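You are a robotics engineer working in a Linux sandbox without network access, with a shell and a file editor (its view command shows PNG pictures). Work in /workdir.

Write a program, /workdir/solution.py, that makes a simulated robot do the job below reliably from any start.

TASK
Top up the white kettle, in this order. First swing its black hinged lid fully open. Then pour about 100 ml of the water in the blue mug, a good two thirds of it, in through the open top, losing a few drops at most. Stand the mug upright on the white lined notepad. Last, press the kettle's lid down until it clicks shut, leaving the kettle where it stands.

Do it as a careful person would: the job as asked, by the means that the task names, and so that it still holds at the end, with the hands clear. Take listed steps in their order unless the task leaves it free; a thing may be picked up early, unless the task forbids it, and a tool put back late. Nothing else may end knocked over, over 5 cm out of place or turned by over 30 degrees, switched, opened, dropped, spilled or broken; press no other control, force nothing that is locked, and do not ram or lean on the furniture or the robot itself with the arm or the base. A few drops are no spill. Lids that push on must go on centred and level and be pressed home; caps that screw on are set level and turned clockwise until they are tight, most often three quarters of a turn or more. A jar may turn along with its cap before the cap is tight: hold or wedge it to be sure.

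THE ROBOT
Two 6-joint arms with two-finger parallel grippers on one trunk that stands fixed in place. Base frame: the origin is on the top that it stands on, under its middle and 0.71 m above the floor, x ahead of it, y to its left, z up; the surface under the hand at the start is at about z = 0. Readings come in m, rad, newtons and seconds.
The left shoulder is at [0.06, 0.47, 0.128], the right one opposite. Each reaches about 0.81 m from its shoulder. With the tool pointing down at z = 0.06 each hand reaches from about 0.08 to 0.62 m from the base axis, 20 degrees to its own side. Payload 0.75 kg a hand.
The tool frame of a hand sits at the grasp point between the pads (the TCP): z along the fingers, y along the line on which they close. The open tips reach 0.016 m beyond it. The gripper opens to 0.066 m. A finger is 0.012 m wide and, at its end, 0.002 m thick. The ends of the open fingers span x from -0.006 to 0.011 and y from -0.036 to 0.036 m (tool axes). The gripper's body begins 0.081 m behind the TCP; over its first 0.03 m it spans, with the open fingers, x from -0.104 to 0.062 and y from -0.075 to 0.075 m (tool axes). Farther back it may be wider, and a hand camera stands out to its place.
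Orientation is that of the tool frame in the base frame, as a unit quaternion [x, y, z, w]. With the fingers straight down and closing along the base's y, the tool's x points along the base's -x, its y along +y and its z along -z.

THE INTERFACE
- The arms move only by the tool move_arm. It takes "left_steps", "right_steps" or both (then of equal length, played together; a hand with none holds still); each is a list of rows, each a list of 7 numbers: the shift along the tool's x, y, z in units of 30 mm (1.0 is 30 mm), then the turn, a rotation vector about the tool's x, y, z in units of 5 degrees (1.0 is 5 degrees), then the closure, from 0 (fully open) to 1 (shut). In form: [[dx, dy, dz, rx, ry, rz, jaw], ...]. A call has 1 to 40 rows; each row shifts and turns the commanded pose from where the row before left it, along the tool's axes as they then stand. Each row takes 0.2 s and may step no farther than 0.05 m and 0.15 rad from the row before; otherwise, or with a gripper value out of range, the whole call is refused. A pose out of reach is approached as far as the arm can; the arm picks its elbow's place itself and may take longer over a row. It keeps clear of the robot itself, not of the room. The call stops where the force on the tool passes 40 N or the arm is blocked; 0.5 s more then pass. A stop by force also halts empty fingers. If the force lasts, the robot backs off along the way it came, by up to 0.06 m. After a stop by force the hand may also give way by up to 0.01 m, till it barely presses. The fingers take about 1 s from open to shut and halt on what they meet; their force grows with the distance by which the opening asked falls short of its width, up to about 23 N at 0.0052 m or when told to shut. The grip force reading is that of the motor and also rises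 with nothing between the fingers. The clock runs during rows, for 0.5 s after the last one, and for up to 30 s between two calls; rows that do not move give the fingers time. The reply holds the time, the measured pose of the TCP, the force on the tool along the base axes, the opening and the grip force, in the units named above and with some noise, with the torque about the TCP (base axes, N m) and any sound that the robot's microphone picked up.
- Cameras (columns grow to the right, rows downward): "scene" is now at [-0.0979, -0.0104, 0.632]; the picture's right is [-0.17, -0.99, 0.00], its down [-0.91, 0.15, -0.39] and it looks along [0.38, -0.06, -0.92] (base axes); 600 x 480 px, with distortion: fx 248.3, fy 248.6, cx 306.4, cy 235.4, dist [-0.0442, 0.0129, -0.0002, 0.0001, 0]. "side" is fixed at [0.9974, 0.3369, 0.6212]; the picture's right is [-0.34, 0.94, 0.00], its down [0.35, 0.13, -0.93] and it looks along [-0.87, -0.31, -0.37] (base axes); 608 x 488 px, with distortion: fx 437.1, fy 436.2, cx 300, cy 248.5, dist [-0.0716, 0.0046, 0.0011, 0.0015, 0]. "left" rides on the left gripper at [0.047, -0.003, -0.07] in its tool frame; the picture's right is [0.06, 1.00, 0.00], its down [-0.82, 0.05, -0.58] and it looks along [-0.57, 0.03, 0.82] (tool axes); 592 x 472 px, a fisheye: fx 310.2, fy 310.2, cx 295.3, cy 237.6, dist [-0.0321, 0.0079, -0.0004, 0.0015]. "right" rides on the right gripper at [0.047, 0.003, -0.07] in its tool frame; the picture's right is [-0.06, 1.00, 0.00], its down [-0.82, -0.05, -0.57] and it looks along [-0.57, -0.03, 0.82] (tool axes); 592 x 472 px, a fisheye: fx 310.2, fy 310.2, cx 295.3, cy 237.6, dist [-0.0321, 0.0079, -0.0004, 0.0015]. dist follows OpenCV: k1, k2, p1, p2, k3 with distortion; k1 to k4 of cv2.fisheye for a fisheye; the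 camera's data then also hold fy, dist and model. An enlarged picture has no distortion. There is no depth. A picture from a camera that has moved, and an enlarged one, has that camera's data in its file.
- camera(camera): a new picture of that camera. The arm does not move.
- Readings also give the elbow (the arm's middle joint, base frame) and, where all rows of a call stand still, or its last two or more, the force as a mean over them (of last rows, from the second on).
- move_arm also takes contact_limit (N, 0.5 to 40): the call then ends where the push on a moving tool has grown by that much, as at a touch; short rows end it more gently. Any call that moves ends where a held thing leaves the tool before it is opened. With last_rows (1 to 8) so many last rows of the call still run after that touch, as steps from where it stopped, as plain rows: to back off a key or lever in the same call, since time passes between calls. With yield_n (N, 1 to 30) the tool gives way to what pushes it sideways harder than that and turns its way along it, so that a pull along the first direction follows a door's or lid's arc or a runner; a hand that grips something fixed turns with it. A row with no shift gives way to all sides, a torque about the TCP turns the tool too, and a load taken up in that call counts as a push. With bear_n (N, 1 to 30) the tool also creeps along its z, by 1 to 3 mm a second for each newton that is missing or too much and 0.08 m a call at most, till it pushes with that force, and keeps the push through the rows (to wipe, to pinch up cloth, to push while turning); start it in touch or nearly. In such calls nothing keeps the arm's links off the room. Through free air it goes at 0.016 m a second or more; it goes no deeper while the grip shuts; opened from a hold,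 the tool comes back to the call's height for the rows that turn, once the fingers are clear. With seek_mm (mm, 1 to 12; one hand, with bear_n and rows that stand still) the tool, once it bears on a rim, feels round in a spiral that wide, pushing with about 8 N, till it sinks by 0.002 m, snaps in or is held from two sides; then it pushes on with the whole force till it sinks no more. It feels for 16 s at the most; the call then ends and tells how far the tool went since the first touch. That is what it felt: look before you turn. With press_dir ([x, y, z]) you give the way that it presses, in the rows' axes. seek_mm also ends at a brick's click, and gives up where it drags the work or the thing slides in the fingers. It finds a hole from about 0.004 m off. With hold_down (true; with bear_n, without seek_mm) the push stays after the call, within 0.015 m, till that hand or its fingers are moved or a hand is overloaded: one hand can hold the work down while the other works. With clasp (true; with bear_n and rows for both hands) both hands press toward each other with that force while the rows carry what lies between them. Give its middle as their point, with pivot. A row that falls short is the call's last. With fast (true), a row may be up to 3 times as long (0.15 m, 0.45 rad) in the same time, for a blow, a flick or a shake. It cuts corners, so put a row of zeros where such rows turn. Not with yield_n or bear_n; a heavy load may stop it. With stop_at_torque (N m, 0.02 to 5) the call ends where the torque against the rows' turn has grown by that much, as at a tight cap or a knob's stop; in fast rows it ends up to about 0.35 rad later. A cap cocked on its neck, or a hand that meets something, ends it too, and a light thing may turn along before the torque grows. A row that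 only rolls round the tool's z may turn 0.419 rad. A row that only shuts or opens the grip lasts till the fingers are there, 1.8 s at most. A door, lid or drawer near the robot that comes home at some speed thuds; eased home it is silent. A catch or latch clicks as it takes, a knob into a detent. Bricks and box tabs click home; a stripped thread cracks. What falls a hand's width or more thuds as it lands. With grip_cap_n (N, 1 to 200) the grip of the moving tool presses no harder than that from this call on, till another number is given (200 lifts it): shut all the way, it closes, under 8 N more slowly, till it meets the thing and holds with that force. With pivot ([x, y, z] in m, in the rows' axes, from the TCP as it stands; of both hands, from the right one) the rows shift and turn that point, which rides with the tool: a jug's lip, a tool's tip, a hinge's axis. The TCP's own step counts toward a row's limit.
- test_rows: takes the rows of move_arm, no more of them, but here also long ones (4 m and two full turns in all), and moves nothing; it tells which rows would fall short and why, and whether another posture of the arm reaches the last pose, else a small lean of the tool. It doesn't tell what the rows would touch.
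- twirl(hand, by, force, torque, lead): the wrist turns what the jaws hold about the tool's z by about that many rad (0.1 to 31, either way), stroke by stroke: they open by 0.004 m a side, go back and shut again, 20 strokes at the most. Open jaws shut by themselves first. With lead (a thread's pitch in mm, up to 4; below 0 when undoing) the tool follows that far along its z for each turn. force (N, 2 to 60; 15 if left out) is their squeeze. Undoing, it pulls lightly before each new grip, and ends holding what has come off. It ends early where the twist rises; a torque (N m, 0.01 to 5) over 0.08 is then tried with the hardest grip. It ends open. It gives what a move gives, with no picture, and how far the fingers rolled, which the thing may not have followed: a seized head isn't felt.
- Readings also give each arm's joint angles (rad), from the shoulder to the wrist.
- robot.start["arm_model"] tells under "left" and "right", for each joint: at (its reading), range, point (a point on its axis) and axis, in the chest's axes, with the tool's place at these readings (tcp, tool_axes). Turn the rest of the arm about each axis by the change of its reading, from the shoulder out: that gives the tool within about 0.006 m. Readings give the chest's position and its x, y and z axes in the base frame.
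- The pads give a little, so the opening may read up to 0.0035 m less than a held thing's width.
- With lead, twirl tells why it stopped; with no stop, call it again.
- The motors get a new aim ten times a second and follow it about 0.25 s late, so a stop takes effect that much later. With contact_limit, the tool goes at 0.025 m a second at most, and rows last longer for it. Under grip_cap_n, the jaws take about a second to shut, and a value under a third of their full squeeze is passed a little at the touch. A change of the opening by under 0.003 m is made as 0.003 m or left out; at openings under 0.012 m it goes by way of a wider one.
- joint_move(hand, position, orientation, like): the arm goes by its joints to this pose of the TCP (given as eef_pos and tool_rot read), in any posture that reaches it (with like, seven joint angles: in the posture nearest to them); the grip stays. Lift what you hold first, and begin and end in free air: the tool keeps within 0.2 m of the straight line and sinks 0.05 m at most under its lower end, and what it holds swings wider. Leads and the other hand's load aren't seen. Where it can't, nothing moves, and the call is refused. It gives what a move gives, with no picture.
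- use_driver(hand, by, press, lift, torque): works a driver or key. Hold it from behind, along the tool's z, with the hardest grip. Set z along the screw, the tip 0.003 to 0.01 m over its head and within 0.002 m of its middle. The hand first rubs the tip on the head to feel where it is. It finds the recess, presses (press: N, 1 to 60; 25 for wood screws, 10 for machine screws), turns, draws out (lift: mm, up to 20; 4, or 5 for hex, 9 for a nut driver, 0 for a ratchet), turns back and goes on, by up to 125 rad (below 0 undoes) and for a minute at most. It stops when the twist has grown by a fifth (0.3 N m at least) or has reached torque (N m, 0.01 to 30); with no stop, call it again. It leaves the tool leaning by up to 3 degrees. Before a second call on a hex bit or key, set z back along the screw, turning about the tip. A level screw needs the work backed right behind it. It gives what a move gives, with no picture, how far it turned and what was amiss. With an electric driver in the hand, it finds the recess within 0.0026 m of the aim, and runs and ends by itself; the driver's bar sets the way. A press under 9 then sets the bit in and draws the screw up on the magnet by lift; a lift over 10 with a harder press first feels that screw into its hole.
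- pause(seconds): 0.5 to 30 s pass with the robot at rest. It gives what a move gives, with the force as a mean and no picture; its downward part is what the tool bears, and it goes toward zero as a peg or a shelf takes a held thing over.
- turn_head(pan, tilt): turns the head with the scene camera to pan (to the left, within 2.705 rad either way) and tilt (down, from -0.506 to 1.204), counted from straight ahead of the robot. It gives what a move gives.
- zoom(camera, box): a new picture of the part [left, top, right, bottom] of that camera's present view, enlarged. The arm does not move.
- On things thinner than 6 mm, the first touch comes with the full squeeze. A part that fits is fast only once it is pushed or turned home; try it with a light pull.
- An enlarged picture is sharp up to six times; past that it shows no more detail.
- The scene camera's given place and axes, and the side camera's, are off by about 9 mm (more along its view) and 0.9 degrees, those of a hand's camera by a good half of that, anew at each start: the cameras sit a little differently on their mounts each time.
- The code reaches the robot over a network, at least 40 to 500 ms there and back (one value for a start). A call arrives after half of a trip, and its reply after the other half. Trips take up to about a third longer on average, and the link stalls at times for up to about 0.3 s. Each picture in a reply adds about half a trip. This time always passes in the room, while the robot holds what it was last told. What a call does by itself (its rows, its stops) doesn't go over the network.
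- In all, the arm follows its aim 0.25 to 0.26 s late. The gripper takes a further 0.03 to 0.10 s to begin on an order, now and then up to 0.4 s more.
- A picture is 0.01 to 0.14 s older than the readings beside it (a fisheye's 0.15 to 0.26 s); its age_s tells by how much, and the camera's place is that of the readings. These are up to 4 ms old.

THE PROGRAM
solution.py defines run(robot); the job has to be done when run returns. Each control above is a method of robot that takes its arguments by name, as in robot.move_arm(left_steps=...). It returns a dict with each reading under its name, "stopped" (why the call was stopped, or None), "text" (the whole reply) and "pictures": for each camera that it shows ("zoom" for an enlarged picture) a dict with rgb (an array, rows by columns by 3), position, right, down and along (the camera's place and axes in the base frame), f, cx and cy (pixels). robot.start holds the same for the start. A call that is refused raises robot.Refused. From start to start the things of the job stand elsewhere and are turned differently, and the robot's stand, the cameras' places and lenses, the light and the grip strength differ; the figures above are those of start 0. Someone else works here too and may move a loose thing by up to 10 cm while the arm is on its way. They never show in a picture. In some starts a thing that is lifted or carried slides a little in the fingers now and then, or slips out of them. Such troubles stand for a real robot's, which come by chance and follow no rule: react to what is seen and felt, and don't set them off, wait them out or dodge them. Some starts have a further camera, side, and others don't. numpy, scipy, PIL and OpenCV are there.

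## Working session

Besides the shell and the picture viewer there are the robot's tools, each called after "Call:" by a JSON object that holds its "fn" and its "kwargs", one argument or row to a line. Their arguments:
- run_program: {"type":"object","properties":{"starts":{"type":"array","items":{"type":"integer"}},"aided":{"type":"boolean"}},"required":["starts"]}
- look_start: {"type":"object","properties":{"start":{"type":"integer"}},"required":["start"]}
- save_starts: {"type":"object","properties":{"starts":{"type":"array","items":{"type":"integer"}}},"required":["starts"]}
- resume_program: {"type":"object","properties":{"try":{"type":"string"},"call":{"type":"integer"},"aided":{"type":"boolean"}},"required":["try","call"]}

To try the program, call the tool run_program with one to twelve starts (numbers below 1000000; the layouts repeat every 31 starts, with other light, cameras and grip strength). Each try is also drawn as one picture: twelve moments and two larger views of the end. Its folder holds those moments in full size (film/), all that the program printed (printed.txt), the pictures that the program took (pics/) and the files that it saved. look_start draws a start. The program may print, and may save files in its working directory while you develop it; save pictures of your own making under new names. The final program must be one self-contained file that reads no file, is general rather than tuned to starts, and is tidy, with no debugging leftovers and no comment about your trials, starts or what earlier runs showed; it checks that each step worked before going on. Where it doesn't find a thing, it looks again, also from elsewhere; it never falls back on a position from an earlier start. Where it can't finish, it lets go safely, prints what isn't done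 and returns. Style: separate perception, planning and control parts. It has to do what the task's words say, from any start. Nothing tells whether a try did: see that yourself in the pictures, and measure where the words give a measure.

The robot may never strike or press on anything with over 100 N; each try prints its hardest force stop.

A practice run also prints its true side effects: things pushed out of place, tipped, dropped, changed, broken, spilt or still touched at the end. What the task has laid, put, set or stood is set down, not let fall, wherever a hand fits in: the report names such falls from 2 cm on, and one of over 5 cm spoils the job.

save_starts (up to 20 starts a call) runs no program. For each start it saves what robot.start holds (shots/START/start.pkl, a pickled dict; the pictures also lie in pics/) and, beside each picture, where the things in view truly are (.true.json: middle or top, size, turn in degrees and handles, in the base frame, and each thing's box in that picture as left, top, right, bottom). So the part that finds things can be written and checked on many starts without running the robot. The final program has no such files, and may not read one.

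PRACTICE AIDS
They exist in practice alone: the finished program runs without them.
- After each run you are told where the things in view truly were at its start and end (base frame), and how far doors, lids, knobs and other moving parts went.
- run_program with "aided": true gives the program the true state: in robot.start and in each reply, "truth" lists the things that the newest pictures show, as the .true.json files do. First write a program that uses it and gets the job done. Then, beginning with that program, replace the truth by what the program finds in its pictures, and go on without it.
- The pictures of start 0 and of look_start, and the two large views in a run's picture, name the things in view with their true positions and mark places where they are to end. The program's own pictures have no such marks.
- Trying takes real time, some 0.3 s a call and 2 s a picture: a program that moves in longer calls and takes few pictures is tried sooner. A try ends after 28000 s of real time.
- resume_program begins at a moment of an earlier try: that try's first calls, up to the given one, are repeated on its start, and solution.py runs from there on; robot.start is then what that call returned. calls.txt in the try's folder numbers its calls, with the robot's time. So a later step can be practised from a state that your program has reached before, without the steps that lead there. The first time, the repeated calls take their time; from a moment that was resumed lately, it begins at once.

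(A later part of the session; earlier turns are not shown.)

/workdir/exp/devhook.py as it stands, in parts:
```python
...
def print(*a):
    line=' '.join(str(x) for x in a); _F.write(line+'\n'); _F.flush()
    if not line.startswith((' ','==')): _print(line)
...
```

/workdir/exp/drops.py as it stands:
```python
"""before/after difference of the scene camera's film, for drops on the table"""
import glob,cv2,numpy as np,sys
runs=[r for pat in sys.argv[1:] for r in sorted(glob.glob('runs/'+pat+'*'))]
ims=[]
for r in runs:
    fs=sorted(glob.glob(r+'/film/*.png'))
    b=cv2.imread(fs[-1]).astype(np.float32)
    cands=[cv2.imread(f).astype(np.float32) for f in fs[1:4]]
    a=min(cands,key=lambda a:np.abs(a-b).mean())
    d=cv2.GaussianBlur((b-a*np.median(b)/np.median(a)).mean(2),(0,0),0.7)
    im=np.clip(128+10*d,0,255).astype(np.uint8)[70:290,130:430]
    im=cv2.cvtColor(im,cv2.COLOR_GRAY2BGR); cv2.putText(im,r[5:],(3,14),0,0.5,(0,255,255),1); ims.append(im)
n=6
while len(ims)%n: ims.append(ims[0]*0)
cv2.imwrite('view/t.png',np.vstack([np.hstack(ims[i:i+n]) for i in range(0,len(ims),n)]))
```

```bash
cd /workdir; grep -H "poured about.* of 1\(1[67]\|32\|42\|40\)" runs/*/printed.txt; for d in $(grep -l "poured about.* of 11[67]" runs/*/printed.txt); do cat $d | head; ls $(dirname $d) ; done; ls runs/047_start193/pics | head -80 | tr '\n' ' '
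```

```text
runs/020_start21/printed.txt:poured about 100 of 116 ml
runs/021_start17/printed.txt:poured about 101 of 140 ml
runs/021_start21/printed.txt:poured about 95 of 142 ml
runs/022_start27/printed.txt:poured about 103 of 140 ml
runs/034_start128/printed.txt:poured about 103 of 132 ml
runs/037_start138/printed.txt:poured about 103 of 140 ml
runs/039_start187/printed.txt:poured about 96 of 117 ml
pour_water: the left arm was stopped: stopped in row 15 (left hand): the held thing left the tool; the commanded pose is now the measured one
poured about 100 of 116 ml
Done.
clock 312.0 cpu 63.392470295
calls.txt
ck.pkl
film
film.png
log.pkl
log.txt
moves.pkl
pics
printed.txt
solution.py
pour_water: the left arm was stopped: stopped in row 33 (left hand): the held thing left the tool; the commanded pose is now the measured one
poured about 96 of 117 ml
Done.
calls.txt
film
film.png
pics
printed.txt
solution.py
000_left.json 000_left.png 000_right.json 000_right.png 000_scene.json 000_scene.png 000_side.json 000_side.png 002_scene.json 002_scene.png 003_zoom.json 003_zoom.png 006_scene.json 006_scene.png 007_zoom.json 007_zoom.png 010_scene.json 010_scene.png 011_zoom.json 011_zoom.png 012_scene.json 012_scene.png 014_left.json 014_left.png 017_left.json 017_left.png 019_left.json 019_left.png 021_left.json 021_left.png 030_left.json 030_left.png 031_zoom.json 031_zoom.png 033_zoom.json 033_zoom.png 038_right.json 038_right.png 041_right.json 041_right.png 042_scene.json 042_scene.png 045_right.json 045_right.png 047_right.json 047_right.png 050_right.json 050_right.png 055_right.json 055_right.png 056_right.json 056_right.png 058_right.json 058_right.png 062_right.json 062_right.png 065_zoom.json 065_zoom.png 066_right.json 066_right.png 071_right.json 071_right.png 079_right.json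 079_right.png 080_zoom.json 080_zoom.png 081_right.json 081_right.png 083_right.json 083_right.png 084_zoom.json 084_zoom.png 092_right.json 092_right.png 096_right.json 096_right.png 097_right.json 097_right.png 101_left.json 101_left.png 
```

```bash
cd /workdir; sed -n 45,75p runs/047_start193/calls.txt | cut -c1-110; python - <<'E'
import cv2,glob,numpy as np
ims=[]
for s in (193,196,197,198,199,203):
    fs=sorted(glob.glob(f'runs/047_start{s}/pics/*_right.png')); print(s,[f[-13:-10] for f in fs])
E
```

```text
45 101.4 s move_arm
46 101.7 s camera
47 111.0 s move_arm
48 113.8 s move_arm
49 114.1 s camera
50 121.7 s move_arm
51 122.0 s zoom
52 122.8 s camera
53 126.0 s move_arm
54 129.0 s move_arm
55 131.8 s move_arm
56 132.1 s camera
57 136.4 s move_arm
58 138.0 s move_arm
59 139.2 s move_arm
60 141.2 s move_arm
61 147.4 s move_arm
62 147.6 s camera
63 148.4 s zoom
64 149.0 s camera
65 150.7 s move_arm
66 151.0 s camera
67 151.8 s zoom
68 153.6 s move_arm
69 155.4 s move_arm
70 156.8 s move_arm
71 157.9 s move_arm
72 159.1 s move_arm
73 160.5 s move_arm
74 160.8 s camera
75 163.0 s move_arm
193 ['000', '038', '041', '045', '047', '050', '055', '056', '058', '062', '066', '071', '079', '081', '083', '092', '096', '097']
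196 ['000', '014', '016', '019', '021', '033', '039', '042', '045', '047', '052', '053', '056', '061', '068', '076', '078', '080', '088', '092', '093', '095', '098', '100', '109']
197 ['000', '038', '040', '043', '046', '048', '052', '053', '055', '058', '062', '067', '075', '077', '079', '088', '092', '093']
198 ['000', '038', '040', '044', '046', '049', '053', '054', '057', '060', '064', '069', '078', '080', '083', '090', '094', '095']
199 ['000', '013', '016', '018', '021', '032', '037', '040', '043', '045', '050', '051', '053', '056', '060', '065', '074', '076', '078', '086', '090', '091', '094', '096', '098', '109']
203 ['000', '037', '039', '042', '045', '047', '052', '053', '056', '060', '065', '074', '076', '078', '087', '091', '092']
```

```bash
cd /workdir; python - <<'E'
import cv2,glob,numpy as np
sel={193:('050','071'),196:('047','068'),197:('048','067'),198:('049','069'),199:('045','065'),203:('047','065')}
rows=[[],[]]
for s,ab in sel.items():
    for r,n in zip(rows,ab):
        im=cv2.imread(f'runs/047_start{s}/pics/{n}_right.png')[90:400,120:470].astype(np.float32)
        im=np.clip(im*130/np.percentile(im,75),0,255).astype(np.uint8); im=cv2.resize(im,(300,266),interpolation=cv2.INTER_AREA)
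        cv2.putText(im,f'{s} {n}',(3,14),0,0.5,(0,255,255),1); r.append(im)
cv2.imwrite('view/t.png',np.vstack([np.hstack(r) for r in rows]))
E
```

```text
(no output)
```

View /workdir/view/t.png

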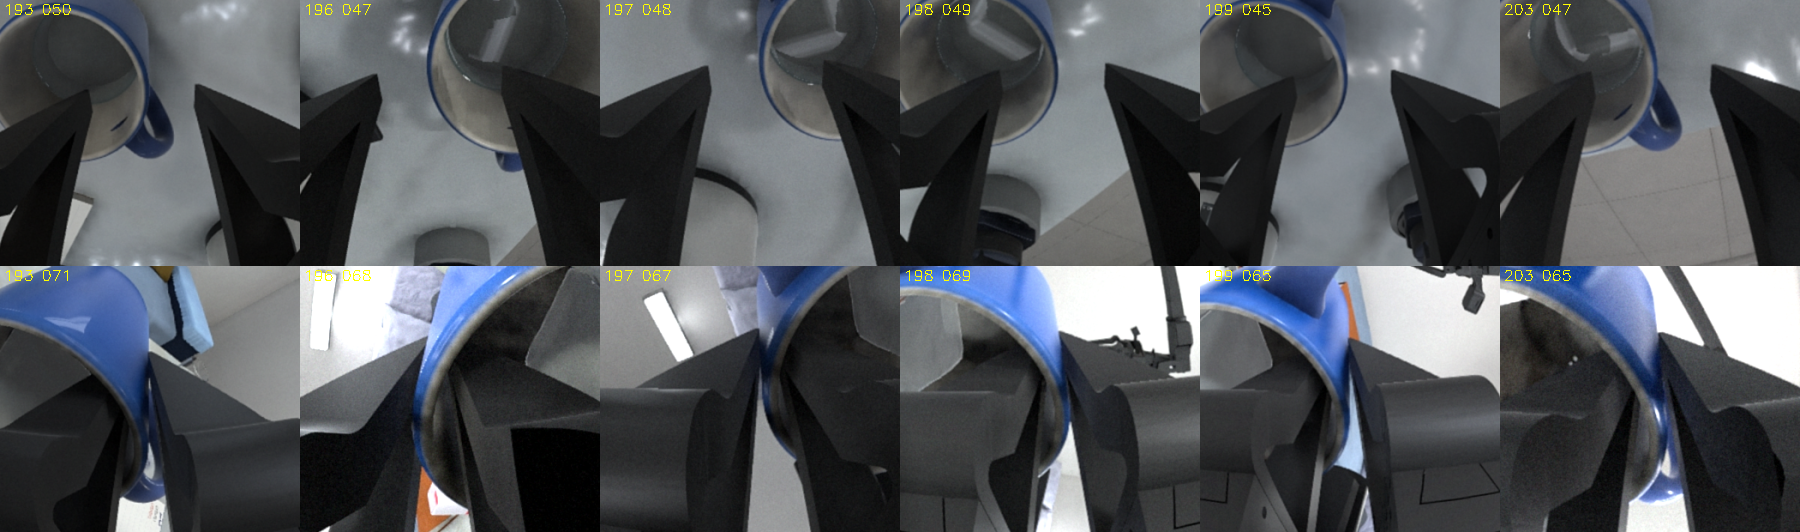

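Call:
{"fn": "run_program", "kwargs": {
  "starts": [206,207,208,209,210,211,212,213,214,216,217,218]
}}

```text
start 206: the program ran to its end; ended at 188 s after 100 calls; force stops 0; side effects: none; picture: runs/049_start206/film.png
truly, at the start (base frame, m): kettle lid middle [0.312, 0.013, 0.199], turned to -0.0 degrees (shut 0.0, open 82.0); mug middle [0.105, -0.226, 0.048], turned -114.0 degrees; kettle middle [0.318, 0.041, 0.098], turned 80.0 degrees; scribble pad middle [0.319, -0.269, 0.005], turned -118.0 degrees; wooden pen tray middle [0.285, -0.5, 0.012], turned 0.0 degrees; frosted gel pen middle [0.3, 0.431, 0.004], turned -97.0 degrees; black sign pen middle [0.357, 0.489, 0.005], turned -99.0 degrees; grey twin-tip pen middle [0.337, 0.506, 0.004], turned -100.0 degrees; broad pen nib middle [0.276, 0.516, 0.004], turned to 0.0 degrees (shut 0.0, open 2.0); long double marker cap middle [0.302, 0.533, 0.006], turned 81.0 degrees; peach gel pen middle [0.346, 0.515, 0.005], turned -99.0 degrees; grey twin marker middle [0.324, 0.376, 0.011], turned -88.0 degrees; white gel pen middle [0.286, 0.406, 0.004], turned -90.0 degrees; white gel pen cap middle [0.34, 0.406, 0.004], turned -90.0 degrees; thick black marker middle [0.332, 0.553, 0.008], turned -97.0 degrees; black double marker middle [0.367, 0.522, 0.005], turned -99.0 degrees
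truly, at the end (base frame, m): kettle lid middle [0.312, 0.014, 0.199], turned to -0.0 degrees (shut 0.0, open 82.0); mug middle [0.339, -0.268, 0.058], turned -19.0 degrees; kettle middle [0.318, 0.041, 0.098], turned 80.0 degrees; scribble pad middle [0.319, -0.269, 0.005], turned -118.0 degrees; grey twin-tip pen middle [0.337, 0.506, 0.004], turned -100.0 degrees; black sign pen middle [0.357, 0.489, 0.005], turned -99.0 degrees; frosted gel pen middle [0.3, 0.431, 0.004], turned -97.0 degrees; long double marker cap middle [0.302, 0.533, 0.006], turned 81.0 degrees; peach gel pen middle [0.346, 0.515, 0.005], turned -99.0 degrees; thick black marker middle [0.332, 0.553, 0.008], turned -97.0 degrees; black double marker middle [0.367, 0.522, 0.005], turned -99.0 degrees; white gel pen middle [0.286, 0.406, 0.004], turned -90.0 degrees; wooden pen tray middle [0.285, -0.5, 0.012], turned 0.0 degrees; grey twin marker middle [0.324, 0.376, 0.011], turned -88.0 degrees; white gel pen cap middle [0.34, 0.406, 0.004], turned -90.0 degrees; black brush pen middle [0.373, 0.534, 0.005], turned -98.0 degrees
truly, parts that move: kettle lid turns from 0 (shut) to 82 (open) degrees: -0 at the start, -0 to 82 on the way, -0 at the end; broad pen nib turns from 0 (shut) to 2 (open) degrees: 0 at the start, 0 to 0 on the way, 0 at the end; kettle switch turns from 0 (shut) to 14 (open) degrees: -0 at the start, -0 to -0 on the way, 0 at the end; right table drawer slides from 0 (shut) to 280 (open) mm: 0 at the start, 0 to 0 on the way, 0 at the end
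poured about 104 of 137 ml
All steps are done.

start 207: the program ran to its end; ended at 293 s after 150 calls; force stops 0; side effects: none; picture: runs/049_start207/film.png
truly, at the start (base frame, m): kettle lid middle [0.438, 0.138, 0.199], turned to -0.0 degrees (shut 0.0, open 82.0); mug middle [0.052, -0.106, 0.048], turned 174.0 degrees; kettle middle [0.466, 0.13, 0.098], turned -14.0 degrees; scribble pad middle [0.405, -0.2, 0.005], turned 105.0 degrees; grey twin marker middle [0.324, 0.426, 0.011], turned -88.0 degrees; wooden pen tray middle [0.285, -0.45, 0.012], turned 0.0 degrees; short grey twin marker cap middle [0.26, 0.424, 0.011], turned 92.0 degrees; frosted gel pen middle [0.3, 0.481, 0.004], turned -97.0 degrees; blue gel pen middle [0.29, 0.414, 0.009], turned -89.0 degrees; white gel pen middle [0.286, 0.456, 0.004], turned -90.0 degrees; long grey twin marker cap middle [0.363, 0.427, 0.012], turned -88.0 degrees; black charcoal pencil middle [0.308, 0.441, 0.004], turned -88.0 degrees; red twin marker middle [0.323, 0.432, 0.005], turned -88.0 degrees; white gel pen cap middle [0.34, 0.456, 0.004], turned -90.0 degrees; blue gel pen cap middle [0.35, 0.416, 0.009], turned -89.0 degrees; red gel pen middle [0.293, 0.42, 0.004], turned -88.0 degrees
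truly, at the end (base frame, m): kettle lid middle [0.437, 0.138, 0.199], turned to -0.0 degrees (shut 0.0, open 82.0); mug middle [0.398, -0.177, 0.058], turned 125.0 degrees; kettle middle [0.464, 0.13, 0.098], turned -15.0 degrees; scribble pad middle [0.405, -0.2, 0.005], turned 104.0 degrees; grey twin marker middle [0.324, 0.426, 0.011], turned -88.0 degrees; short grey twin marker cap middle [0.26, 0.424, 0.011], turned 92.0 degrees; blue gel pen middle [0.29, 0.414, 0.009], turned -89.0 degrees; frosted gel pen middle [0.3, 0.481, 0.004], turned -97.0 degrees; white gel pen middle [0.286, 0.456, 0.004], turned -90.0 degrees; black charcoal pencil middle [0.308, 0.441, 0.004], turned -88.0 degrees; wooden pen tray middle [0.285, -0.45, 0.012], turned 0.0 degrees; red twin marker middle [0.323, 0.432, 0.005], turned -88.0 degrees; long grey twin marker cap middle [0.363, 0.427, 0.012], turned -88.0 degrees; white gel pen cap middle [0.34, 0.456, 0.004], turned -90.0 degrees; red gel pen middle [0.293, 0.42, 0.004], turned -88.0 degrees; short red twin marker cap middle [0.258, 0.43, 0.004], turned 92.0 degrees
truly, parts that move: kettle lid turns from 0 (shut) to 82 (open) degrees: -0 at the start, -0 to 82 on the way, -0 at the end; kettle switch turns from 0 (shut) to 14 (open) degrees: -0 at the start, -0 to -0 on the way, 0 at the end; right table drawer slides from 0 (shut) to 280 (open) mm: 0 at the start, 0 to 0 on the way, 0 at the end
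poured about 100 of 137 ml
All steps are done.

start 208: the program ran to its end; ended at 183 s after 101 calls; force stops 0; side effects: none; picture: runs/049_start208/film.png
truly, at the start (base frame, m): kettle lid middle [0.219, -0.012, 0.199], turned to -0.0 degrees (shut 0.0, open 82.0); mug middle [0.068, -0.214, 0.048], turned -46.0 degrees; kettle middle [0.238, 0.008, 0.098], turned 47.0 degrees; scribble pad middle [0.269, -0.346, 0.005], turned -7.0 degrees; thick black marker middle [0.332, 0.503, 0.008], turned -97.0 degrees; long double marker cap middle [0.302, 0.483, 0.006], turned 81.0 degrees; broad pen nib middle [0.276, 0.466, 0.004], turned to 0.0 degrees (shut 0.0, open 2.0); grey twin-tip pen middle [0.337, 0.456, 0.004], turned -100.0 degrees; peach gel pen middle [0.346, 0.465, 0.005], turned -99.0 degrees; black sign pen middle [0.357, 0.439, 0.005], turned -99.0 degrees; black double marker middle [0.367, 0.472, 0.005], turned -99.0 degrees; olive gel pen middle [0.333, 0.529, 0.004], turned -94.0 degrees; black brush pen middle [0.373, 0.484, 0.005], turned -98.0 degrees; wooden pen tray middle [0.285, -0.55, 0.012], turned 0.0 degrees; frosted gel pen middle [0.3, 0.381, 0.004], turned -97.0 degrees; grey rollerball pen middle [0.334, 0.565, 0.005], turned -92.0 degrees
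truly, at the end (base frame, m): kettle lid middle [0.219, -0.011, 0.199], turned to -0.0 degrees (shut 0.0, open 82.0); mug middle [0.258, -0.351, 0.058], turned -161.0 degrees; kettle middle [0.239, 0.009, 0.098], turned 48.0 degrees; scribble pad middle [0.269, -0.346, 0.005], turned -7.0 degrees; long double marker cap middle [0.302, 0.483, 0.006], turned 81.0 degrees; thick black marker middle [0.332, 0.503, 0.008], turned -97.0 degrees; broad pen nib middle [0.276, 0.466, 0.004], turned to 0.0 degrees (shut 0.0, open 2.0); grey twin-tip pen middle [0.337, 0.456, 0.004], turned -100.0 degrees; peach gel pen middle [0.346, 0.465, 0.005], turned -99.0 degrees; black sign pen middle [0.357, 0.439, 0.005], turned -99.0 degrees; black double marker middle [0.367, 0.472, 0.005], turned -99.0 degrees; black brush pen middle [0.373, 0.484, 0.005], turned -98.0 degrees; olive gel pen middle [0.333, 0.529, 0.004], turned -94.0 degrees; wooden pen tray middle [0.285, -0.55, 0.012], turned 0.0 degrees; frosted gel pen middle [0.3, 0.381, 0.004], turned -97.0 degrees; grey rollerball pen middle [0.334, 0.565, 0.005], turned -92.0 degrees
truly, parts that move: kettle lid turns from 0 (shut) to 82 (open) degrees: -0 at the start, -0 to 82 on the way, -0 at the end; broad pen nib turns from 0 (shut) to 2 (open) degrees: 0 at the start, 0 to 0 on the way, 0 at the end; kettle switch turns from 0 (shut) to 14 (open) degrees: -0 at the start, -0 to -0 on the way, 0 at the end; right table drawer slides from 0 (shut) to 280 (open) mm: 0 at the start, 0 to 0 on the way, 0 at the end
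poured about 100 of 137 ml
All steps are done.

start 209: the program ran to its end; ended at 199 s after 100 calls; force stops 0; side effects: none; picture: runs/049_start209/film.png
truly, at the start (base frame, m): kettle lid middle [0.229, 0.049, 0.199], turned to -0.0 degrees (shut 0.0, open 82.0); mug middle [0.052, -0.217, 0.048], turned 105.0 degrees; kettle middle [0.257, 0.043, 0.098], turned -10.0 degrees; scribble pad middle [0.204, -0.175, 0.005], turned -92.0 degrees; grey twin marker middle [0.324, 0.426, 0.011], turned -88.0 degrees; wooden pen tray middle [0.285, -0.45, 0.012], turned 0.0 degrees; short grey twin marker cap middle [0.26, 0.424, 0.011], turned 92.0 degrees; frosted gel pen middle [0.3, 0.481, 0.004], turned -97.0 degrees; blue gel pen middle [0.29, 0.414, 0.009], turned -89.0 degrees; white gel pen middle [0.286, 0.456, 0.004], turned -90.0 degrees; long grey twin marker cap middle [0.363, 0.427, 0.012], turned -88.0 degrees; black charcoal pencil middle [0.308, 0.441, 0.004], turned -88.0 degrees; red twin marker middle [0.323, 0.432, 0.005], turned -88.0 degrees; white gel pen cap middle [0.34, 0.456, 0.004], turned -90.0 degrees; blue gel pen cap middle [0.35, 0.416, 0.009], turned -89.0 degrees; red gel pen middle [0.293, 0.42, 0.004], turned -88.0 degrees
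truly, at the end (base frame, m): kettle lid middle [0.228, 0.048, 0.199], turned to -0.0 degrees (shut 0.0, open 82.0); mug middle [0.19, -0.17, 0.058], turned 159.0 degrees; kettle middle [0.255, 0.043, 0.098], turned -9.0 degrees; scribble pad middle [0.204, -0.175, 0.005], turned -92.0 degrees; grey twin marker middle [0.324, 0.426, 0.011], turned -88.0 degrees; wooden pen tray middle [0.285, -0.45, 0.012], turned 0.0 degrees; short grey twin marker cap middle [0.26, 0.424, 0.011], turned 92.0 degrees; frosted gel pen middle [0.3, 0.481, 0.004], turned -97.0 degrees; blue gel pen middle [0.29, 0.414, 0.009], turned -89.0 degrees; white gel pen middle [0.286, 0.456, 0.004], turned -90.0 degrees; long grey twin marker cap middle [0.363, 0.427, 0.012], turned -88.0 degrees; black charcoal pencil middle [0.308, 0.441, 0.004], turned -88.0 degrees; red twin marker middle [0.323, 0.432, 0.005], turned -88.0 degrees; white gel pen cap middle [0.34, 0.456, 0.004], turned -90.0 degrees; blue gel pen cap middle [0.35, 0.416, 0.009], turned -89.0 degrees; red gel pen middle [0.293, 0.42, 0.004], turned -88.0 degrees
truly, parts that move: kettle lid turns from 0 (shut) to 82 (open) degrees: -0 at the start, -0 to 82 on the way, -0 at the end; kettle switch turns from 0 (shut) to 14 (open) degrees: -0 at the start, -0 to -0 on the way, 0 at the end; right table drawer slides from 0 (shut) to 280 (open) mm: 0 at the start, 0 to 0 on the way, 0 at the end
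poured about 101 of 136 ml
All steps are done.

start 210: the program ran to its end; ended at 197 s after 101 calls; force stops 0; side effects: none; picture: runs/049_start210/film.png
truly, at the start (base frame, m): kettle lid middle [0.235, 0.059, 0.199], turned to -0.0 degrees (shut 0.0, open 82.0); mug middle [0.016, -0.202, 0.048], turned -145.0 degrees; kettle middle [0.234, 0.087, 0.098], turned 94.0 degrees; scribble pad middle [0.208, -0.222, 0.005], turned 117.0 degrees; grey twin marker middle [0.324, 0.426, 0.011], turned -88.0 degrees; wooden pen tray middle [0.285, -0.45, 0.012], turned 0.0 degrees; short grey twin marker cap middle [0.26, 0.424, 0.011], turned 92.0 degrees; frosted gel pen middle [0.3, 0.481, 0.004], turned -97.0 degrees; blue gel pen middle [0.29, 0.414, 0.009], turned -89.0 degrees; white gel pen middle [0.286, 0.456, 0.004], turned -90.0 degrees; long grey twin marker cap middle [0.363, 0.427, 0.012], turned -88.0 degrees; black charcoal pencil middle [0.308, 0.441, 0.004], turned -88.0 degrees; red twin marker middle [0.323, 0.432, 0.005], turned -88.0 degrees; white gel pen cap middle [0.34, 0.456, 0.004], turned -90.0 degrees; blue gel pen cap middle [0.35, 0.416, 0.009], turned -89.0 degrees; red gel pen middle [0.293, 0.42, 0.004], turned -88.0 degrees
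truly, at the end (base frame, m): kettle lid middle [0.235, 0.059, 0.199], turned to -0.0 degrees (shut 0.0, open 82.0); mug middle [0.225, -0.223, 0.058], turned -19.0 degrees; kettle middle [0.234, 0.087, 0.098], turned 94.0 degrees; scribble pad middle [0.208, -0.222, 0.005], turned 117.0 degrees; grey twin marker middle [0.324, 0.426, 0.011], turned -88.0 degrees; short grey twin marker cap middle [0.26, 0.424, 0.011], turned 92.0 degrees; long grey twin marker cap middle [0.363, 0.427, 0.012], turned -88.0 degrees; frosted gel pen middle [0.3, 0.481, 0.004], turned -97.0 degrees; blue gel pen middle [0.29, 0.414, 0.009], turned -89.0 degrees; black charcoal pencil middle [0.308, 0.441, 0.004], turned -88.0 degrees; white gel pen middle [0.286, 0.456, 0.004], turned -90.0 degrees; red twin marker middle [0.323, 0.432, 0.005], turned -88.0 degrees; white gel pen cap middle [0.34, 0.456, 0.004], turned -90.0 degrees; blue gel pen cap middle [0.35, 0.416, 0.009], turned -89.0 degrees; wooden pen tray middle [0.285, -0.45, 0.012], turned 0.0 degrees; red gel pen middle [0.293, 0.42, 0.004], turned -88.0 degrees
truly, parts that move: kettle lid turns from 0 (shut) to 82 (open) degrees: -0 at the start, -0 to 82 on the way, -0 at the end; kettle switch turns from 0 (shut) to 14 (open) degrees: -0 at the start, -0 to -0 on the way, 0 at the end; right table drawer slides from 0 (shut) to 280 (open) mm: 0 at the start, 0 to 0 on the way, 0 at the end
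poured about 105 of 137 ml
All steps are done.

start 211: the program ran to its end; ended at 209 s after 103 calls; force stops 0; side effects: none; picture: runs/049_start211/film.png
truly, at the start (base frame, m): kettle lid middle [0.245, 0.004, 0.199], turned to -0.0 degrees (shut 0.0, open 82.0); mug middle [0.111, -0.225, 0.048], turned -131.0 degrees; kettle middle [0.235, 0.03, 0.098], turned 112.0 degrees; scribble pad middle [0.339, -0.242, 0.005], turned 74.0 degrees; grey twin marker middle [0.324, 0.426, 0.011], turned -88.0 degrees; wooden pen tray middle [0.285, -0.45, 0.012], turned 0.0 degrees; short grey twin marker cap middle [0.26, 0.424, 0.011], turned 92.0 degrees; frosted gel pen middle [0.3, 0.481, 0.004], turned -97.0 degrees; blue gel pen middle [0.29, 0.414, 0.009], turned -89.0 degrees; white gel pen middle [0.286, 0.456, 0.004], turned -90.0 degrees; long grey twin marker cap middle [0.363, 0.427, 0.012], turned -88.0 degrees; black charcoal pencil middle [0.308, 0.441, 0.004], turned -88.0 degrees; red twin marker middle [0.323, 0.432, 0.005], turned -88.0 degrees; white gel pen cap middle [0.34, 0.456, 0.004], turned -90.0 degrees; blue gel pen cap middle [0.35, 0.416, 0.009], turned -89.0 degrees; red gel pen middle [0.293, 0.42, 0.004], turned -88.0 degrees
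truly, at the end (base frame, m): kettle lid middle [0.245, 0.004, 0.199], turned to -0.0 degrees (shut 0.0, open 82.0); mug middle [0.331, -0.254, 0.058], turned -121.0 degrees; kettle middle [0.235, 0.03, 0.098], turned 112.0 degrees; scribble pad middle [0.339, -0.242, 0.005], turned 74.0 degrees; grey twin marker middle [0.324, 0.426, 0.011], turned -88.0 degrees; short grey twin marker cap middle [0.26, 0.424, 0.011], turned 92.0 degrees; frosted gel pen middle [0.3, 0.481, 0.004], turned -97.0 degrees; blue gel pen middle [0.29, 0.414, 0.009], turned -89.0 degrees; white gel pen middle [0.286, 0.456, 0.004], turned -90.0 degrees; black charcoal pencil middle [0.308, 0.441, 0.004], turned -88.0 degrees; long grey twin marker cap middle [0.363, 0.427, 0.012], turned -88.0 degrees; wooden pen tray middle [0.285, -0.45, 0.012], turned 0.0 degrees; white gel pen cap middle [0.34, 0.456, 0.004], turned -90.0 degrees; red gel pen middle [0.293, 0.42, 0.004], turned -88.0 degrees; blue gel pen cap middle [0.35, 0.416, 0.009], turned -89.0 degrees; dark sketching pencil middle [0.319, 0.409, 0.004], turned -90.0 degrees
truly, parts that move: kettle lid turns from 0 (shut) to 82 (open) degrees: -0 at the start, -0 to 82 on the way, -0 at the end; kettle switch turns from 0 (shut) to 14 (open) degrees: -0 at the start, -0 to -0 on the way, 0 at the end; right table drawer slides from 0 (shut) to 280 (open) mm: 0 at the start, 0 to 0 on the way, 0 at the end
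poured about 110 of 138 ml
All steps are done.

start 212: the program ran to its end; ended at 400 s after 181 calls; force stops 0; side effects: none; picture: runs/049_start212/film.png
truly, at the start (base frame, m): kettle lid middle [0.318, 0.097, 0.199], turned to -0.0 degrees (shut 0.0, open 82.0); mug middle [0.037, -0.104, 0.048], turned -3.0 degrees; kettle middle [0.301, 0.075, 0.098], turned -127.0 degrees; scribble pad middle [0.339, -0.221, 0.005], turned 124.0 degrees; grey twin marker middle [0.324, 0.426, 0.011], turned -88.0 degrees; wooden pen tray middle [0.285, -0.45, 0.012], turned 0.0 degrees; short grey twin marker cap middle [0.26, 0.424, 0.011], turned 92.0 degrees; frosted gel pen middle [0.3, 0.481, 0.004], turned -97.0 degrees; blue gel pen middle [0.29, 0.414, 0.009], turned -89.0 degrees; white gel pen middle [0.286, 0.456, 0.004], turned -90.0 degrees; long grey twin marker cap middle [0.363, 0.427, 0.012], turned -88.0 degrees; black charcoal pencil middle [0.308, 0.441, 0.004], turned -88.0 degrees; red twin marker middle [0.323, 0.432, 0.005], turned -88.0 degrees; white gel pen cap middle [0.34, 0.456, 0.004], turned -90.0 degrees; blue gel pen cap middle [0.35, 0.416, 0.009], turned -89.0 degrees; red gel pen middle [0.293, 0.42, 0.004], turned -88.0 degrees
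truly, at the end (base frame, m): kettle lid middle [0.318, 0.097, 0.199], turned to -0.0 degrees (shut 0.0, open 82.0); mug middle [0.338, -0.229, 0.058], turned -80.0 degrees; kettle middle [0.301, 0.075, 0.098], turned -127.0 degrees; scribble pad middle [0.339, -0.221, 0.005], turned 124.0 degrees; grey twin marker middle [0.324, 0.426, 0.011], turned -88.0 degrees; wooden pen tray middle [0.285, -0.45, 0.012], turned 0.0 degrees; short grey twin marker cap middle [0.26, 0.424, 0.011], turned 92.0 degrees; blue gel pen middle [0.29, 0.414, 0.009], turned -89.0 degrees; frosted gel pen middle [0.3, 0.481, 0.004], turned -97.0 degrees; white gel pen middle [0.286, 0.456, 0.004], turned -90.0 degrees; black charcoal pencil middle [0.308, 0.441, 0.004], turned -88.0 degrees; long grey twin marker cap middle [0.363, 0.427, 0.012], turned -88.0 degrees; red twin marker middle [0.323, 0.432, 0.005], turned -88.0 degrees; white gel pen cap middle [0.34, 0.456, 0.004], turned -90.0 degrees; blue gel pen cap middle [0.35, 0.416, 0.009], turned -89.0 degrees; red gel pen middle [0.293, 0.42, 0.004], turned -88.0 degrees
truly, parts that move: kettle lid turns from 0 (shut) to 82 (open) degrees: -0 at the start, -0 to 82 on the way, -0 at the end; kettle switch turns from 0 (shut) to 14 (open) degrees: -0 at the start, -0 to -0 on the way, 0 at the end; right table drawer slides from 0 (shut) to 280 (open) mm: 0 at the start, 0 to 0 on the way, 0 at the end
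pour_water: the mug has slid too far in the fingers
poured about 98 of 138 ml
All steps are done.

start 213: the program ran to its end; ended at 204 s after 101 calls; force stops 0; side effects: none; picture: runs/049_start213/film.png
truly, at the start (base frame, m): kettle lid middle [0.241, 0.003, 0.199], turned to -0.0 degrees (shut 0.0, open 82.0); mug middle [-0.026, -0.178, 0.048], turned -140.0 degrees; kettle middle [0.215, -0.007, 0.098], turned -159.0 degrees; scribble pad middle [0.202, -0.262, 0.005], turned 166.0 degrees; grey twin marker middle [0.324, 0.426, 0.011], turned -88.0 degrees; short grey twin marker cap middle [0.26, 0.423, 0.011], turned 92.0 degrees; frosted gel pen middle [0.3, 0.481, 0.004], turned -97.0 degrees; blue gel pen middle [0.291, 0.414, 0.009], turned -89.0 degrees; white gel pen middle [0.286, 0.456, 0.004], turned -90.0 degrees; long grey twin marker cap middle [0.363, 0.427, 0.012], turned -88.0 degrees; black charcoal pencil middle [0.308, 0.441, 0.004], turned -88.0 degrees; red twin marker middle [0.323, 0.432, 0.005], turned -88.0 degrees; white gel pen cap middle [0.34, 0.456, 0.004], turned -90.0 degrees; blue gel pen cap middle [0.35, 0.415, 0.009], turned -89.0 degrees; red gel pen middle [0.293, 0.42, 0.004], turned -88.0 degrees; short red twin marker cap middle [0.258, 0.43, 0.004], turned 92.0 degrees
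truly, at the end (base frame, m): kettle lid middle [0.24, 0.002, 0.199], turned to -0.0 degrees (shut 0.0, open 82.0); mug middle [0.221, -0.25, 0.058], turned 42.0 degrees; kettle middle [0.214, -0.008, 0.098], turned -158.0 degrees; scribble pad middle [0.202, -0.262, 0.005], turned 166.0 degrees; grey twin marker middle [0.324, 0.426, 0.011], turned -88.0 degrees; short grey twin marker cap middle [0.26, 0.423, 0.011], turned 92.0 degrees; wooden pen tray middle [0.285, -0.45, 0.012], turned 0.0 degrees; frosted gel pen middle [0.3, 0.481, 0.004], turned -97.0 degrees; blue gel pen middle [0.291, 0.414, 0.009], turned -89.0 degrees; white gel pen middle [0.286, 0.456, 0.004], turned -90.0 degrees; long grey twin marker cap middle [0.363, 0.427, 0.012], turned -88.0 degrees; black charcoal pencil middle [0.308, 0.441, 0.004], turned -88.0 degrees; red twin marker middle [0.323, 0.432, 0.005], turned -88.0 degrees; white gel pen cap middle [0.34, 0.456, 0.004], turned -90.0 degrees; blue gel pen cap middle [0.35, 0.415, 0.009], turned -89.0 degrees; red gel pen middle [0.293, 0.42, 0.004], turned -88.0 degrees
truly, parts that move: kettle lid turns from 0 (shut) to 82 (open) degrees: -0 at the start, -0 to 82 on the way, -0 at the end; kettle switch turns from 0 (shut) to 14 (open) degrees: -0 at the start, -0 to -0 on the way, 0 at the end; right table drawer slides from 0 (shut) to 280 (open) mm: 0 at the start, 0 to 0 on the way, 0 at the end
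poured about 104 of 135 ml
All steps are done.

start 214: the program ran to its end; ended at 278 s after 158 calls; force stops 0; side effects: none; picture: runs/049_start214/film.png
truly, at the start (base frame, m): kettle lid middle [0.239, 0.084, 0.199], turned to -0.0 degrees (shut 0.0, open 82.0); mug middle [0.15, -0.154, 0.048], turned 5.0 degrees; kettle middle [0.211, 0.083, 0.098], turned -176.0 degrees; scribble pad middle [0.416, -0.241, 0.005], turned 114.0 degrees; grey twin marker middle [0.324, 0.426, 0.011], turned -88.0 degrees; wooden pen tray middle [0.285, -0.45, 0.012], turned 0.0 degrees; short grey twin marker cap middle [0.26, 0.424, 0.011], turned 92.0 degrees; frosted gel pen middle [0.3, 0.481, 0.004], turned -97.0 degrees; blue gel pen middle [0.29, 0.414, 0.009], turned -89.0 degrees; white gel pen middle [0.286, 0.456, 0.004], turned -90.0 degrees; long grey twin marker cap middle [0.363, 0.427, 0.012], turned -88.0 degrees; black charcoal pencil middle [0.308, 0.441, 0.004], turned -88.0 degrees; red twin marker middle [0.323, 0.432, 0.005], turned -88.0 degrees; white gel pen cap middle [0.34, 0.456, 0.004], turned -90.0 degrees; blue gel pen cap middle [0.35, 0.416, 0.009], turned -89.0 degrees; red gel pen middle [0.293, 0.42, 0.004], turned -88.0 degrees
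truly, at the end (base frame, m): kettle lid middle [0.237, 0.083, 0.199], turned to -0.0 degrees (shut 0.0, open 82.0); mug middle [0.439, -0.239, 0.058], turned 19.0 degrees; kettle middle [0.209, 0.08, 0.098], turned -174.0 degrees; scribble pad middle [0.416, -0.241, 0.005], turned 114.0 degrees; grey twin marker middle [0.324, 0.426, 0.011], turned -88.0 degrees; short grey twin marker cap middle [0.26, 0.424, 0.011], turned 92.0 degrees; frosted gel pen middle [0.3, 0.481, 0.004], turned -97.0 degrees; blue gel pen middle [0.29, 0.414, 0.009], turned -89.0 degrees; white gel pen middle [0.286, 0.456, 0.004], turned -90.0 degrees; long grey twin marker cap middle [0.363, 0.427, 0.012], turned -88.0 degrees; black charcoal pencil middle [0.308, 0.441, 0.004], turned -88.0 degrees; blue gel pen cap middle [0.35, 0.416, 0.009], turned -89.0 degrees; red gel pen middle [0.293, 0.42, 0.004], turned -88.0 degrees; wooden pen tray middle [0.285, -0.45, 0.012], turned 0.0 degrees; dark sketching pencil middle [0.319, 0.409, 0.004], turned -90.0 degrees; black fine liner middle [0.321, 0.401, 0.004], turned -90.0 degrees
truly, parts that move: kettle lid turns from 0 (shut) to 82 (open) degrees: -0 at the start, -0 to 82 on the way, -0 at the end; kettle switch turns from 0 (shut) to 14 (open) degrees: -0 at the start, -0 to -0 on the way, 0 at the end; right table drawer slides from 0 (shut) to 280 (open) mm: 0 at the start, 0 to 0 on the way, 0 at the end
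poured about 103 of 134 ml
All steps are done.

start 216: the program ran to its end; ended at 201 s after 100 calls; force stops 0; side effects: none; picture: runs/049_start216/film.png
truly, at the start (base frame, m): kettle lid middle [0.276, 0.002, 0.199], turned to -0.0 degrees (shut 0.0, open 82.0); mug middle [0.041, -0.204, 0.048], turned -11.0 degrees; kettle middle [0.25, 0.013, 0.098], turned 158.0 degrees; scribble pad middle [0.251, -0.254, 0.005], turned -89.0 degrees; wooden pen tray middle [0.285, -0.5, 0.012], turned 0.0 degrees; frosted gel pen middle [0.3, 0.431, 0.004], turned -97.0 degrees; grey twin-tip pen middle [0.337, 0.506, 0.004], turned -100.0 degrees; black sign pen middle [0.357, 0.489, 0.005], turned -99.0 degrees; broad pen nib middle [0.276, 0.516, 0.004], turned to 0.0 degrees (shut 0.0, open 2.0); long double marker cap middle [0.302, 0.533, 0.006], turned 81.0 degrees; peach gel pen middle [0.346, 0.515, 0.005], turned -99.0 degrees; thick black marker middle [0.332, 0.553, 0.008], turned -97.0 degrees; white gel pen middle [0.286, 0.406, 0.004], turned -90.0 degrees; grey twin marker middle [0.324, 0.376, 0.011], turned -88.0 degrees; black double marker middle [0.367, 0.522, 0.005], turned -99.0 degrees; white gel pen cap middle [0.34, 0.406, 0.004], turned -90.0 degrees
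truly, at the end (base frame, m): kettle lid middle [0.275, 0.002, 0.199], turned to -0.0 degrees (shut 0.0, open 82.0); mug middle [0.268, -0.261, 0.058], turned -15.0 degrees; kettle middle [0.249, 0.014, 0.098], turned 157.0 degrees; scribble pad middle [0.251, -0.254, 0.005], turned -89.0 degrees; frosted gel pen middle [0.3, 0.431, 0.004], turned -97.0 degrees; black sign pen middle [0.357, 0.489, 0.005], turned -99.0 degrees; grey twin-tip pen middle [0.337, 0.506, 0.004], turned -100.0 degrees; long double marker cap middle [0.302, 0.533, 0.006], turned 81.0 degrees; wooden pen tray middle [0.285, -0.5, 0.012], turned 0.0 degrees; peach gel pen middle [0.346, 0.515, 0.005], turned -99.0 degrees; grey twin marker middle [0.324, 0.376, 0.011], turned -88.0 degrees; white gel pen middle [0.286, 0.406, 0.004], turned -90.0 degrees; thick black marker middle [0.332, 0.553, 0.008], turned -97.0 degrees; black double marker middle [0.367, 0.522, 0.005], turned -99.0 degrees; black charcoal pencil middle [0.308, 0.391, 0.004], turned -88.0 degrees; short grey twin marker cap middle [0.26, 0.374, 0.011], turned 92.0 degrees
truly, parts that move: kettle lid turns from 0 (shut) to 82 (open) degrees: -0 at the start, -0 to 82 on the way, -0 at the end; broad pen nib turns from 0 (shut) to 2 (open) degrees: 0 at the start, 0 to 0 on the way, 0 at the end; kettle switch turns from 0 (shut) to 14 (open) degrees: -0 at the start, -0 to -0 on the way, 0 at the end; right table drawer slides from 0 (shut) to 280 (open) mm: 0 at the start, 0 to 0 on the way, 0 at the end
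poured about 105 of 138 ml
All steps are done.

start 217: the program ran to its end; ended at 172 s after 100 calls; force stops 0; side effects: none; picture: runs/049_start217/film.png
truly, at the start (base frame, m): kettle lid middle [0.209, 0.013, 0.199], turned to -0.0 degrees (shut 0.0, open 82.0); mug middle [0.137, -0.245, 0.048], turned -81.0 degrees; kettle middle [0.206, 0.041, 0.098], turned 97.0 degrees; scribble pad middle [0.319, -0.271, 0.005], turned 72.0 degrees; wooden pen tray middle [0.285, -0.5, 0.012], turned 0.0 degrees; frosted gel pen middle [0.3, 0.431, 0.004], turned -97.0 degrees; grey twin-tip pen middle [0.337, 0.506, 0.004], turned -100.0 degrees; black sign pen middle [0.357, 0.489, 0.005], turned -99.0 degrees; broad pen nib middle [0.276, 0.516, 0.004], turned to 0.0 degrees (shut 0.0, open 2.0); long double marker cap middle [0.302, 0.533, 0.006], turned 81.0 degrees; peach gel pen middle [0.346, 0.515, 0.005], turned -99.0 degrees; thick black marker middle [0.332, 0.553, 0.008], turned -97.0 degrees; white gel pen middle [0.286, 0.406, 0.004], turned -90.0 degrees; grey twin marker middle [0.324, 0.376, 0.011], turned -88.0 degrees; black double marker middle [0.367, 0.522, 0.005], turned -99.0 degrees; white gel pen cap middle [0.34, 0.406, 0.004], turned -90.0 degrees
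truly, at the end (base frame, m): kettle lid middle [0.209, 0.013, 0.199], turned to -0.0 degrees (shut 0.0, open 82.0); mug middle [0.319, -0.285, 0.058], turned -100.0 degrees; kettle middle [0.206, 0.041, 0.098], turned 97.0 degrees; scribble pad middle [0.319, -0.271, 0.005], turned 73.0 degrees; frosted gel pen middle [0.3, 0.431, 0.004], turned -97.0 degrees; black sign pen middle [0.357, 0.489, 0.005], turned -99.0 degrees; grey twin-tip pen middle [0.337, 0.506, 0.004], turned -100.0 degrees; long double marker cap middle [0.302, 0.533, 0.006], turned 81.0 degrees; peach gel pen middle [0.346, 0.515, 0.005], turned -99.0 degrees; white gel pen middle [0.286, 0.406, 0.004], turned -90.0 degrees; grey twin marker middle [0.324, 0.376, 0.011], turned -88.0 degrees; wooden pen tray middle [0.285, -0.5, 0.012], turned 0.0 degrees; thick black marker middle [0.332, 0.553, 0.008], turned -97.0 degrees; white gel pen cap middle [0.34, 0.406, 0.004], turned -90.0 degrees; short grey twin marker cap middle [0.26, 0.374, 0.011], turned 92.0 degrees; black charcoal pencil middle [0.308, 0.391, 0.004], turned -88.0 degrees
truly, parts that move: kettle lid turns from 0 (shut) to 82 (open) degrees: -0 at the start, -0 to 82 on the way, -0 at the end; broad pen nib turns from 0 (shut) to 2 (open) degrees: 0 at the start, 0 to 0 on the way, 0 at the end; kettle switch turns from 0 (shut) to 14 (open) degrees: -0 at the start, -0 to -0 on the way, 0 at the end; right table drawer slides from 0 (shut) to 280 (open) mm: 0 at the start, 0 to 0 on the way, 0 at the end
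poured about 100 of 135 ml
All steps are done.

start 218: the program ran to its end; ended at 310 s after 154 calls; force stops 0; side effects: none; picture: runs/049_start218/film.png
truly, at the start (base frame, m): kettle lid middle [0.318, 0.018, 0.199], turned to -0.0 degrees (shut 0.0, open 82.0); mug middle [0.065, -0.261, 0.048], turned 174.0 degrees; kettle middle [0.309, -0.008, 0.098], turned -108.0 degrees; scribble pad middle [0.256, -0.26, 0.005], turned 163.0 degrees; frosted gel pen middle [0.3, 0.431, 0.004], turned -97.0 degrees; grey twin-tip pen middle [0.337, 0.506, 0.004], turned -100.0 degrees; black sign pen middle [0.357, 0.489, 0.005], turned -99.0 degrees; broad pen nib middle [0.276, 0.516, 0.004], turned to 0.0 degrees (shut 0.0, open 2.0); long double marker cap middle [0.302, 0.533, 0.006], turned 81.0 degrees; peach gel pen middle [0.346, 0.515, 0.005], turned -99.0 degrees; thick black marker middle [0.332, 0.553, 0.008], turned -97.0 degrees; white gel pen middle [0.286, 0.406, 0.004], turned -90.0 degrees; grey twin marker middle [0.324, 0.376, 0.011], turned -88.0 degrees; black double marker middle [0.367, 0.522, 0.005], turned -99.0 degrees; white gel pen cap middle [0.34, 0.406, 0.004], turned -90.0 degrees; black charcoal pencil middle [0.308, 0.391, 0.004], turned -88.0 degrees
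truly, at the end (base frame, m): kettle lid middle [0.318, 0.018, 0.199], turned to -0.0 degrees (shut 0.0, open 82.0); mug middle [0.239, -0.258, 0.058], turned 179.0 degrees; kettle middle [0.309, -0.008, 0.098], turned -108.0 degrees; scribble pad middle [0.256, -0.26, 0.005], turned 163.0 degrees; wooden pen tray middle [0.285, -0.5, 0.012], turned 0.0 degrees; frosted gel pen middle [0.3, 0.431, 0.004], turned -97.0 degrees; black sign pen middle [0.357, 0.489, 0.005], turned -99.0 degrees; grey twin-tip pen middle [0.337, 0.506, 0.004], turned -100.0 degrees; broad pen nib middle [0.276, 0.516, 0.004], turned to 0.0 degrees (shut 0.0, open 2.0); long double marker cap middle [0.302, 0.533, 0.006], turned 81.0 degrees; peach gel pen middle [0.346, 0.515, 0.005], turned -99.0 degrees; grey twin marker middle [0.324, 0.376, 0.011], turned -88.0 degrees; white gel pen middle [0.286, 0.406, 0.004], turned -90.0 degrees; white gel pen cap middle [0.34, 0.406, 0.004], turned -90.0 degrees; thick black marker middle [0.332, 0.553, 0.008], turned -97.0 degrees; black charcoal pencil middle [0.308, 0.391, 0.004], turned -88.0 degrees
truly, parts that move: kettle lid turns from 0 (shut) to 82 (open) degrees: -0 at the start, -0 to 82 on the way, -0 at the end; broad pen nib turns from 0 (shut) to 2 (open) degrees: 0 at the start, 0 to 0 on the way, 0 at the end; kettle switch turns from 0 (shut) to 14 (open) degrees: -0 at the start, -0 to -0 on the way, 0 at the end; right table drawer slides from 0 (shut) to 280 (open) mm: 0 at the start, 0 to 0 on the way, 0 at the end
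poured about 106 of 137 ml
All steps are done.
```

```bash
cd /workdir; python exp/drops.py 049; cmp solution.py cand_047.py && echo same
```

```text
same
```

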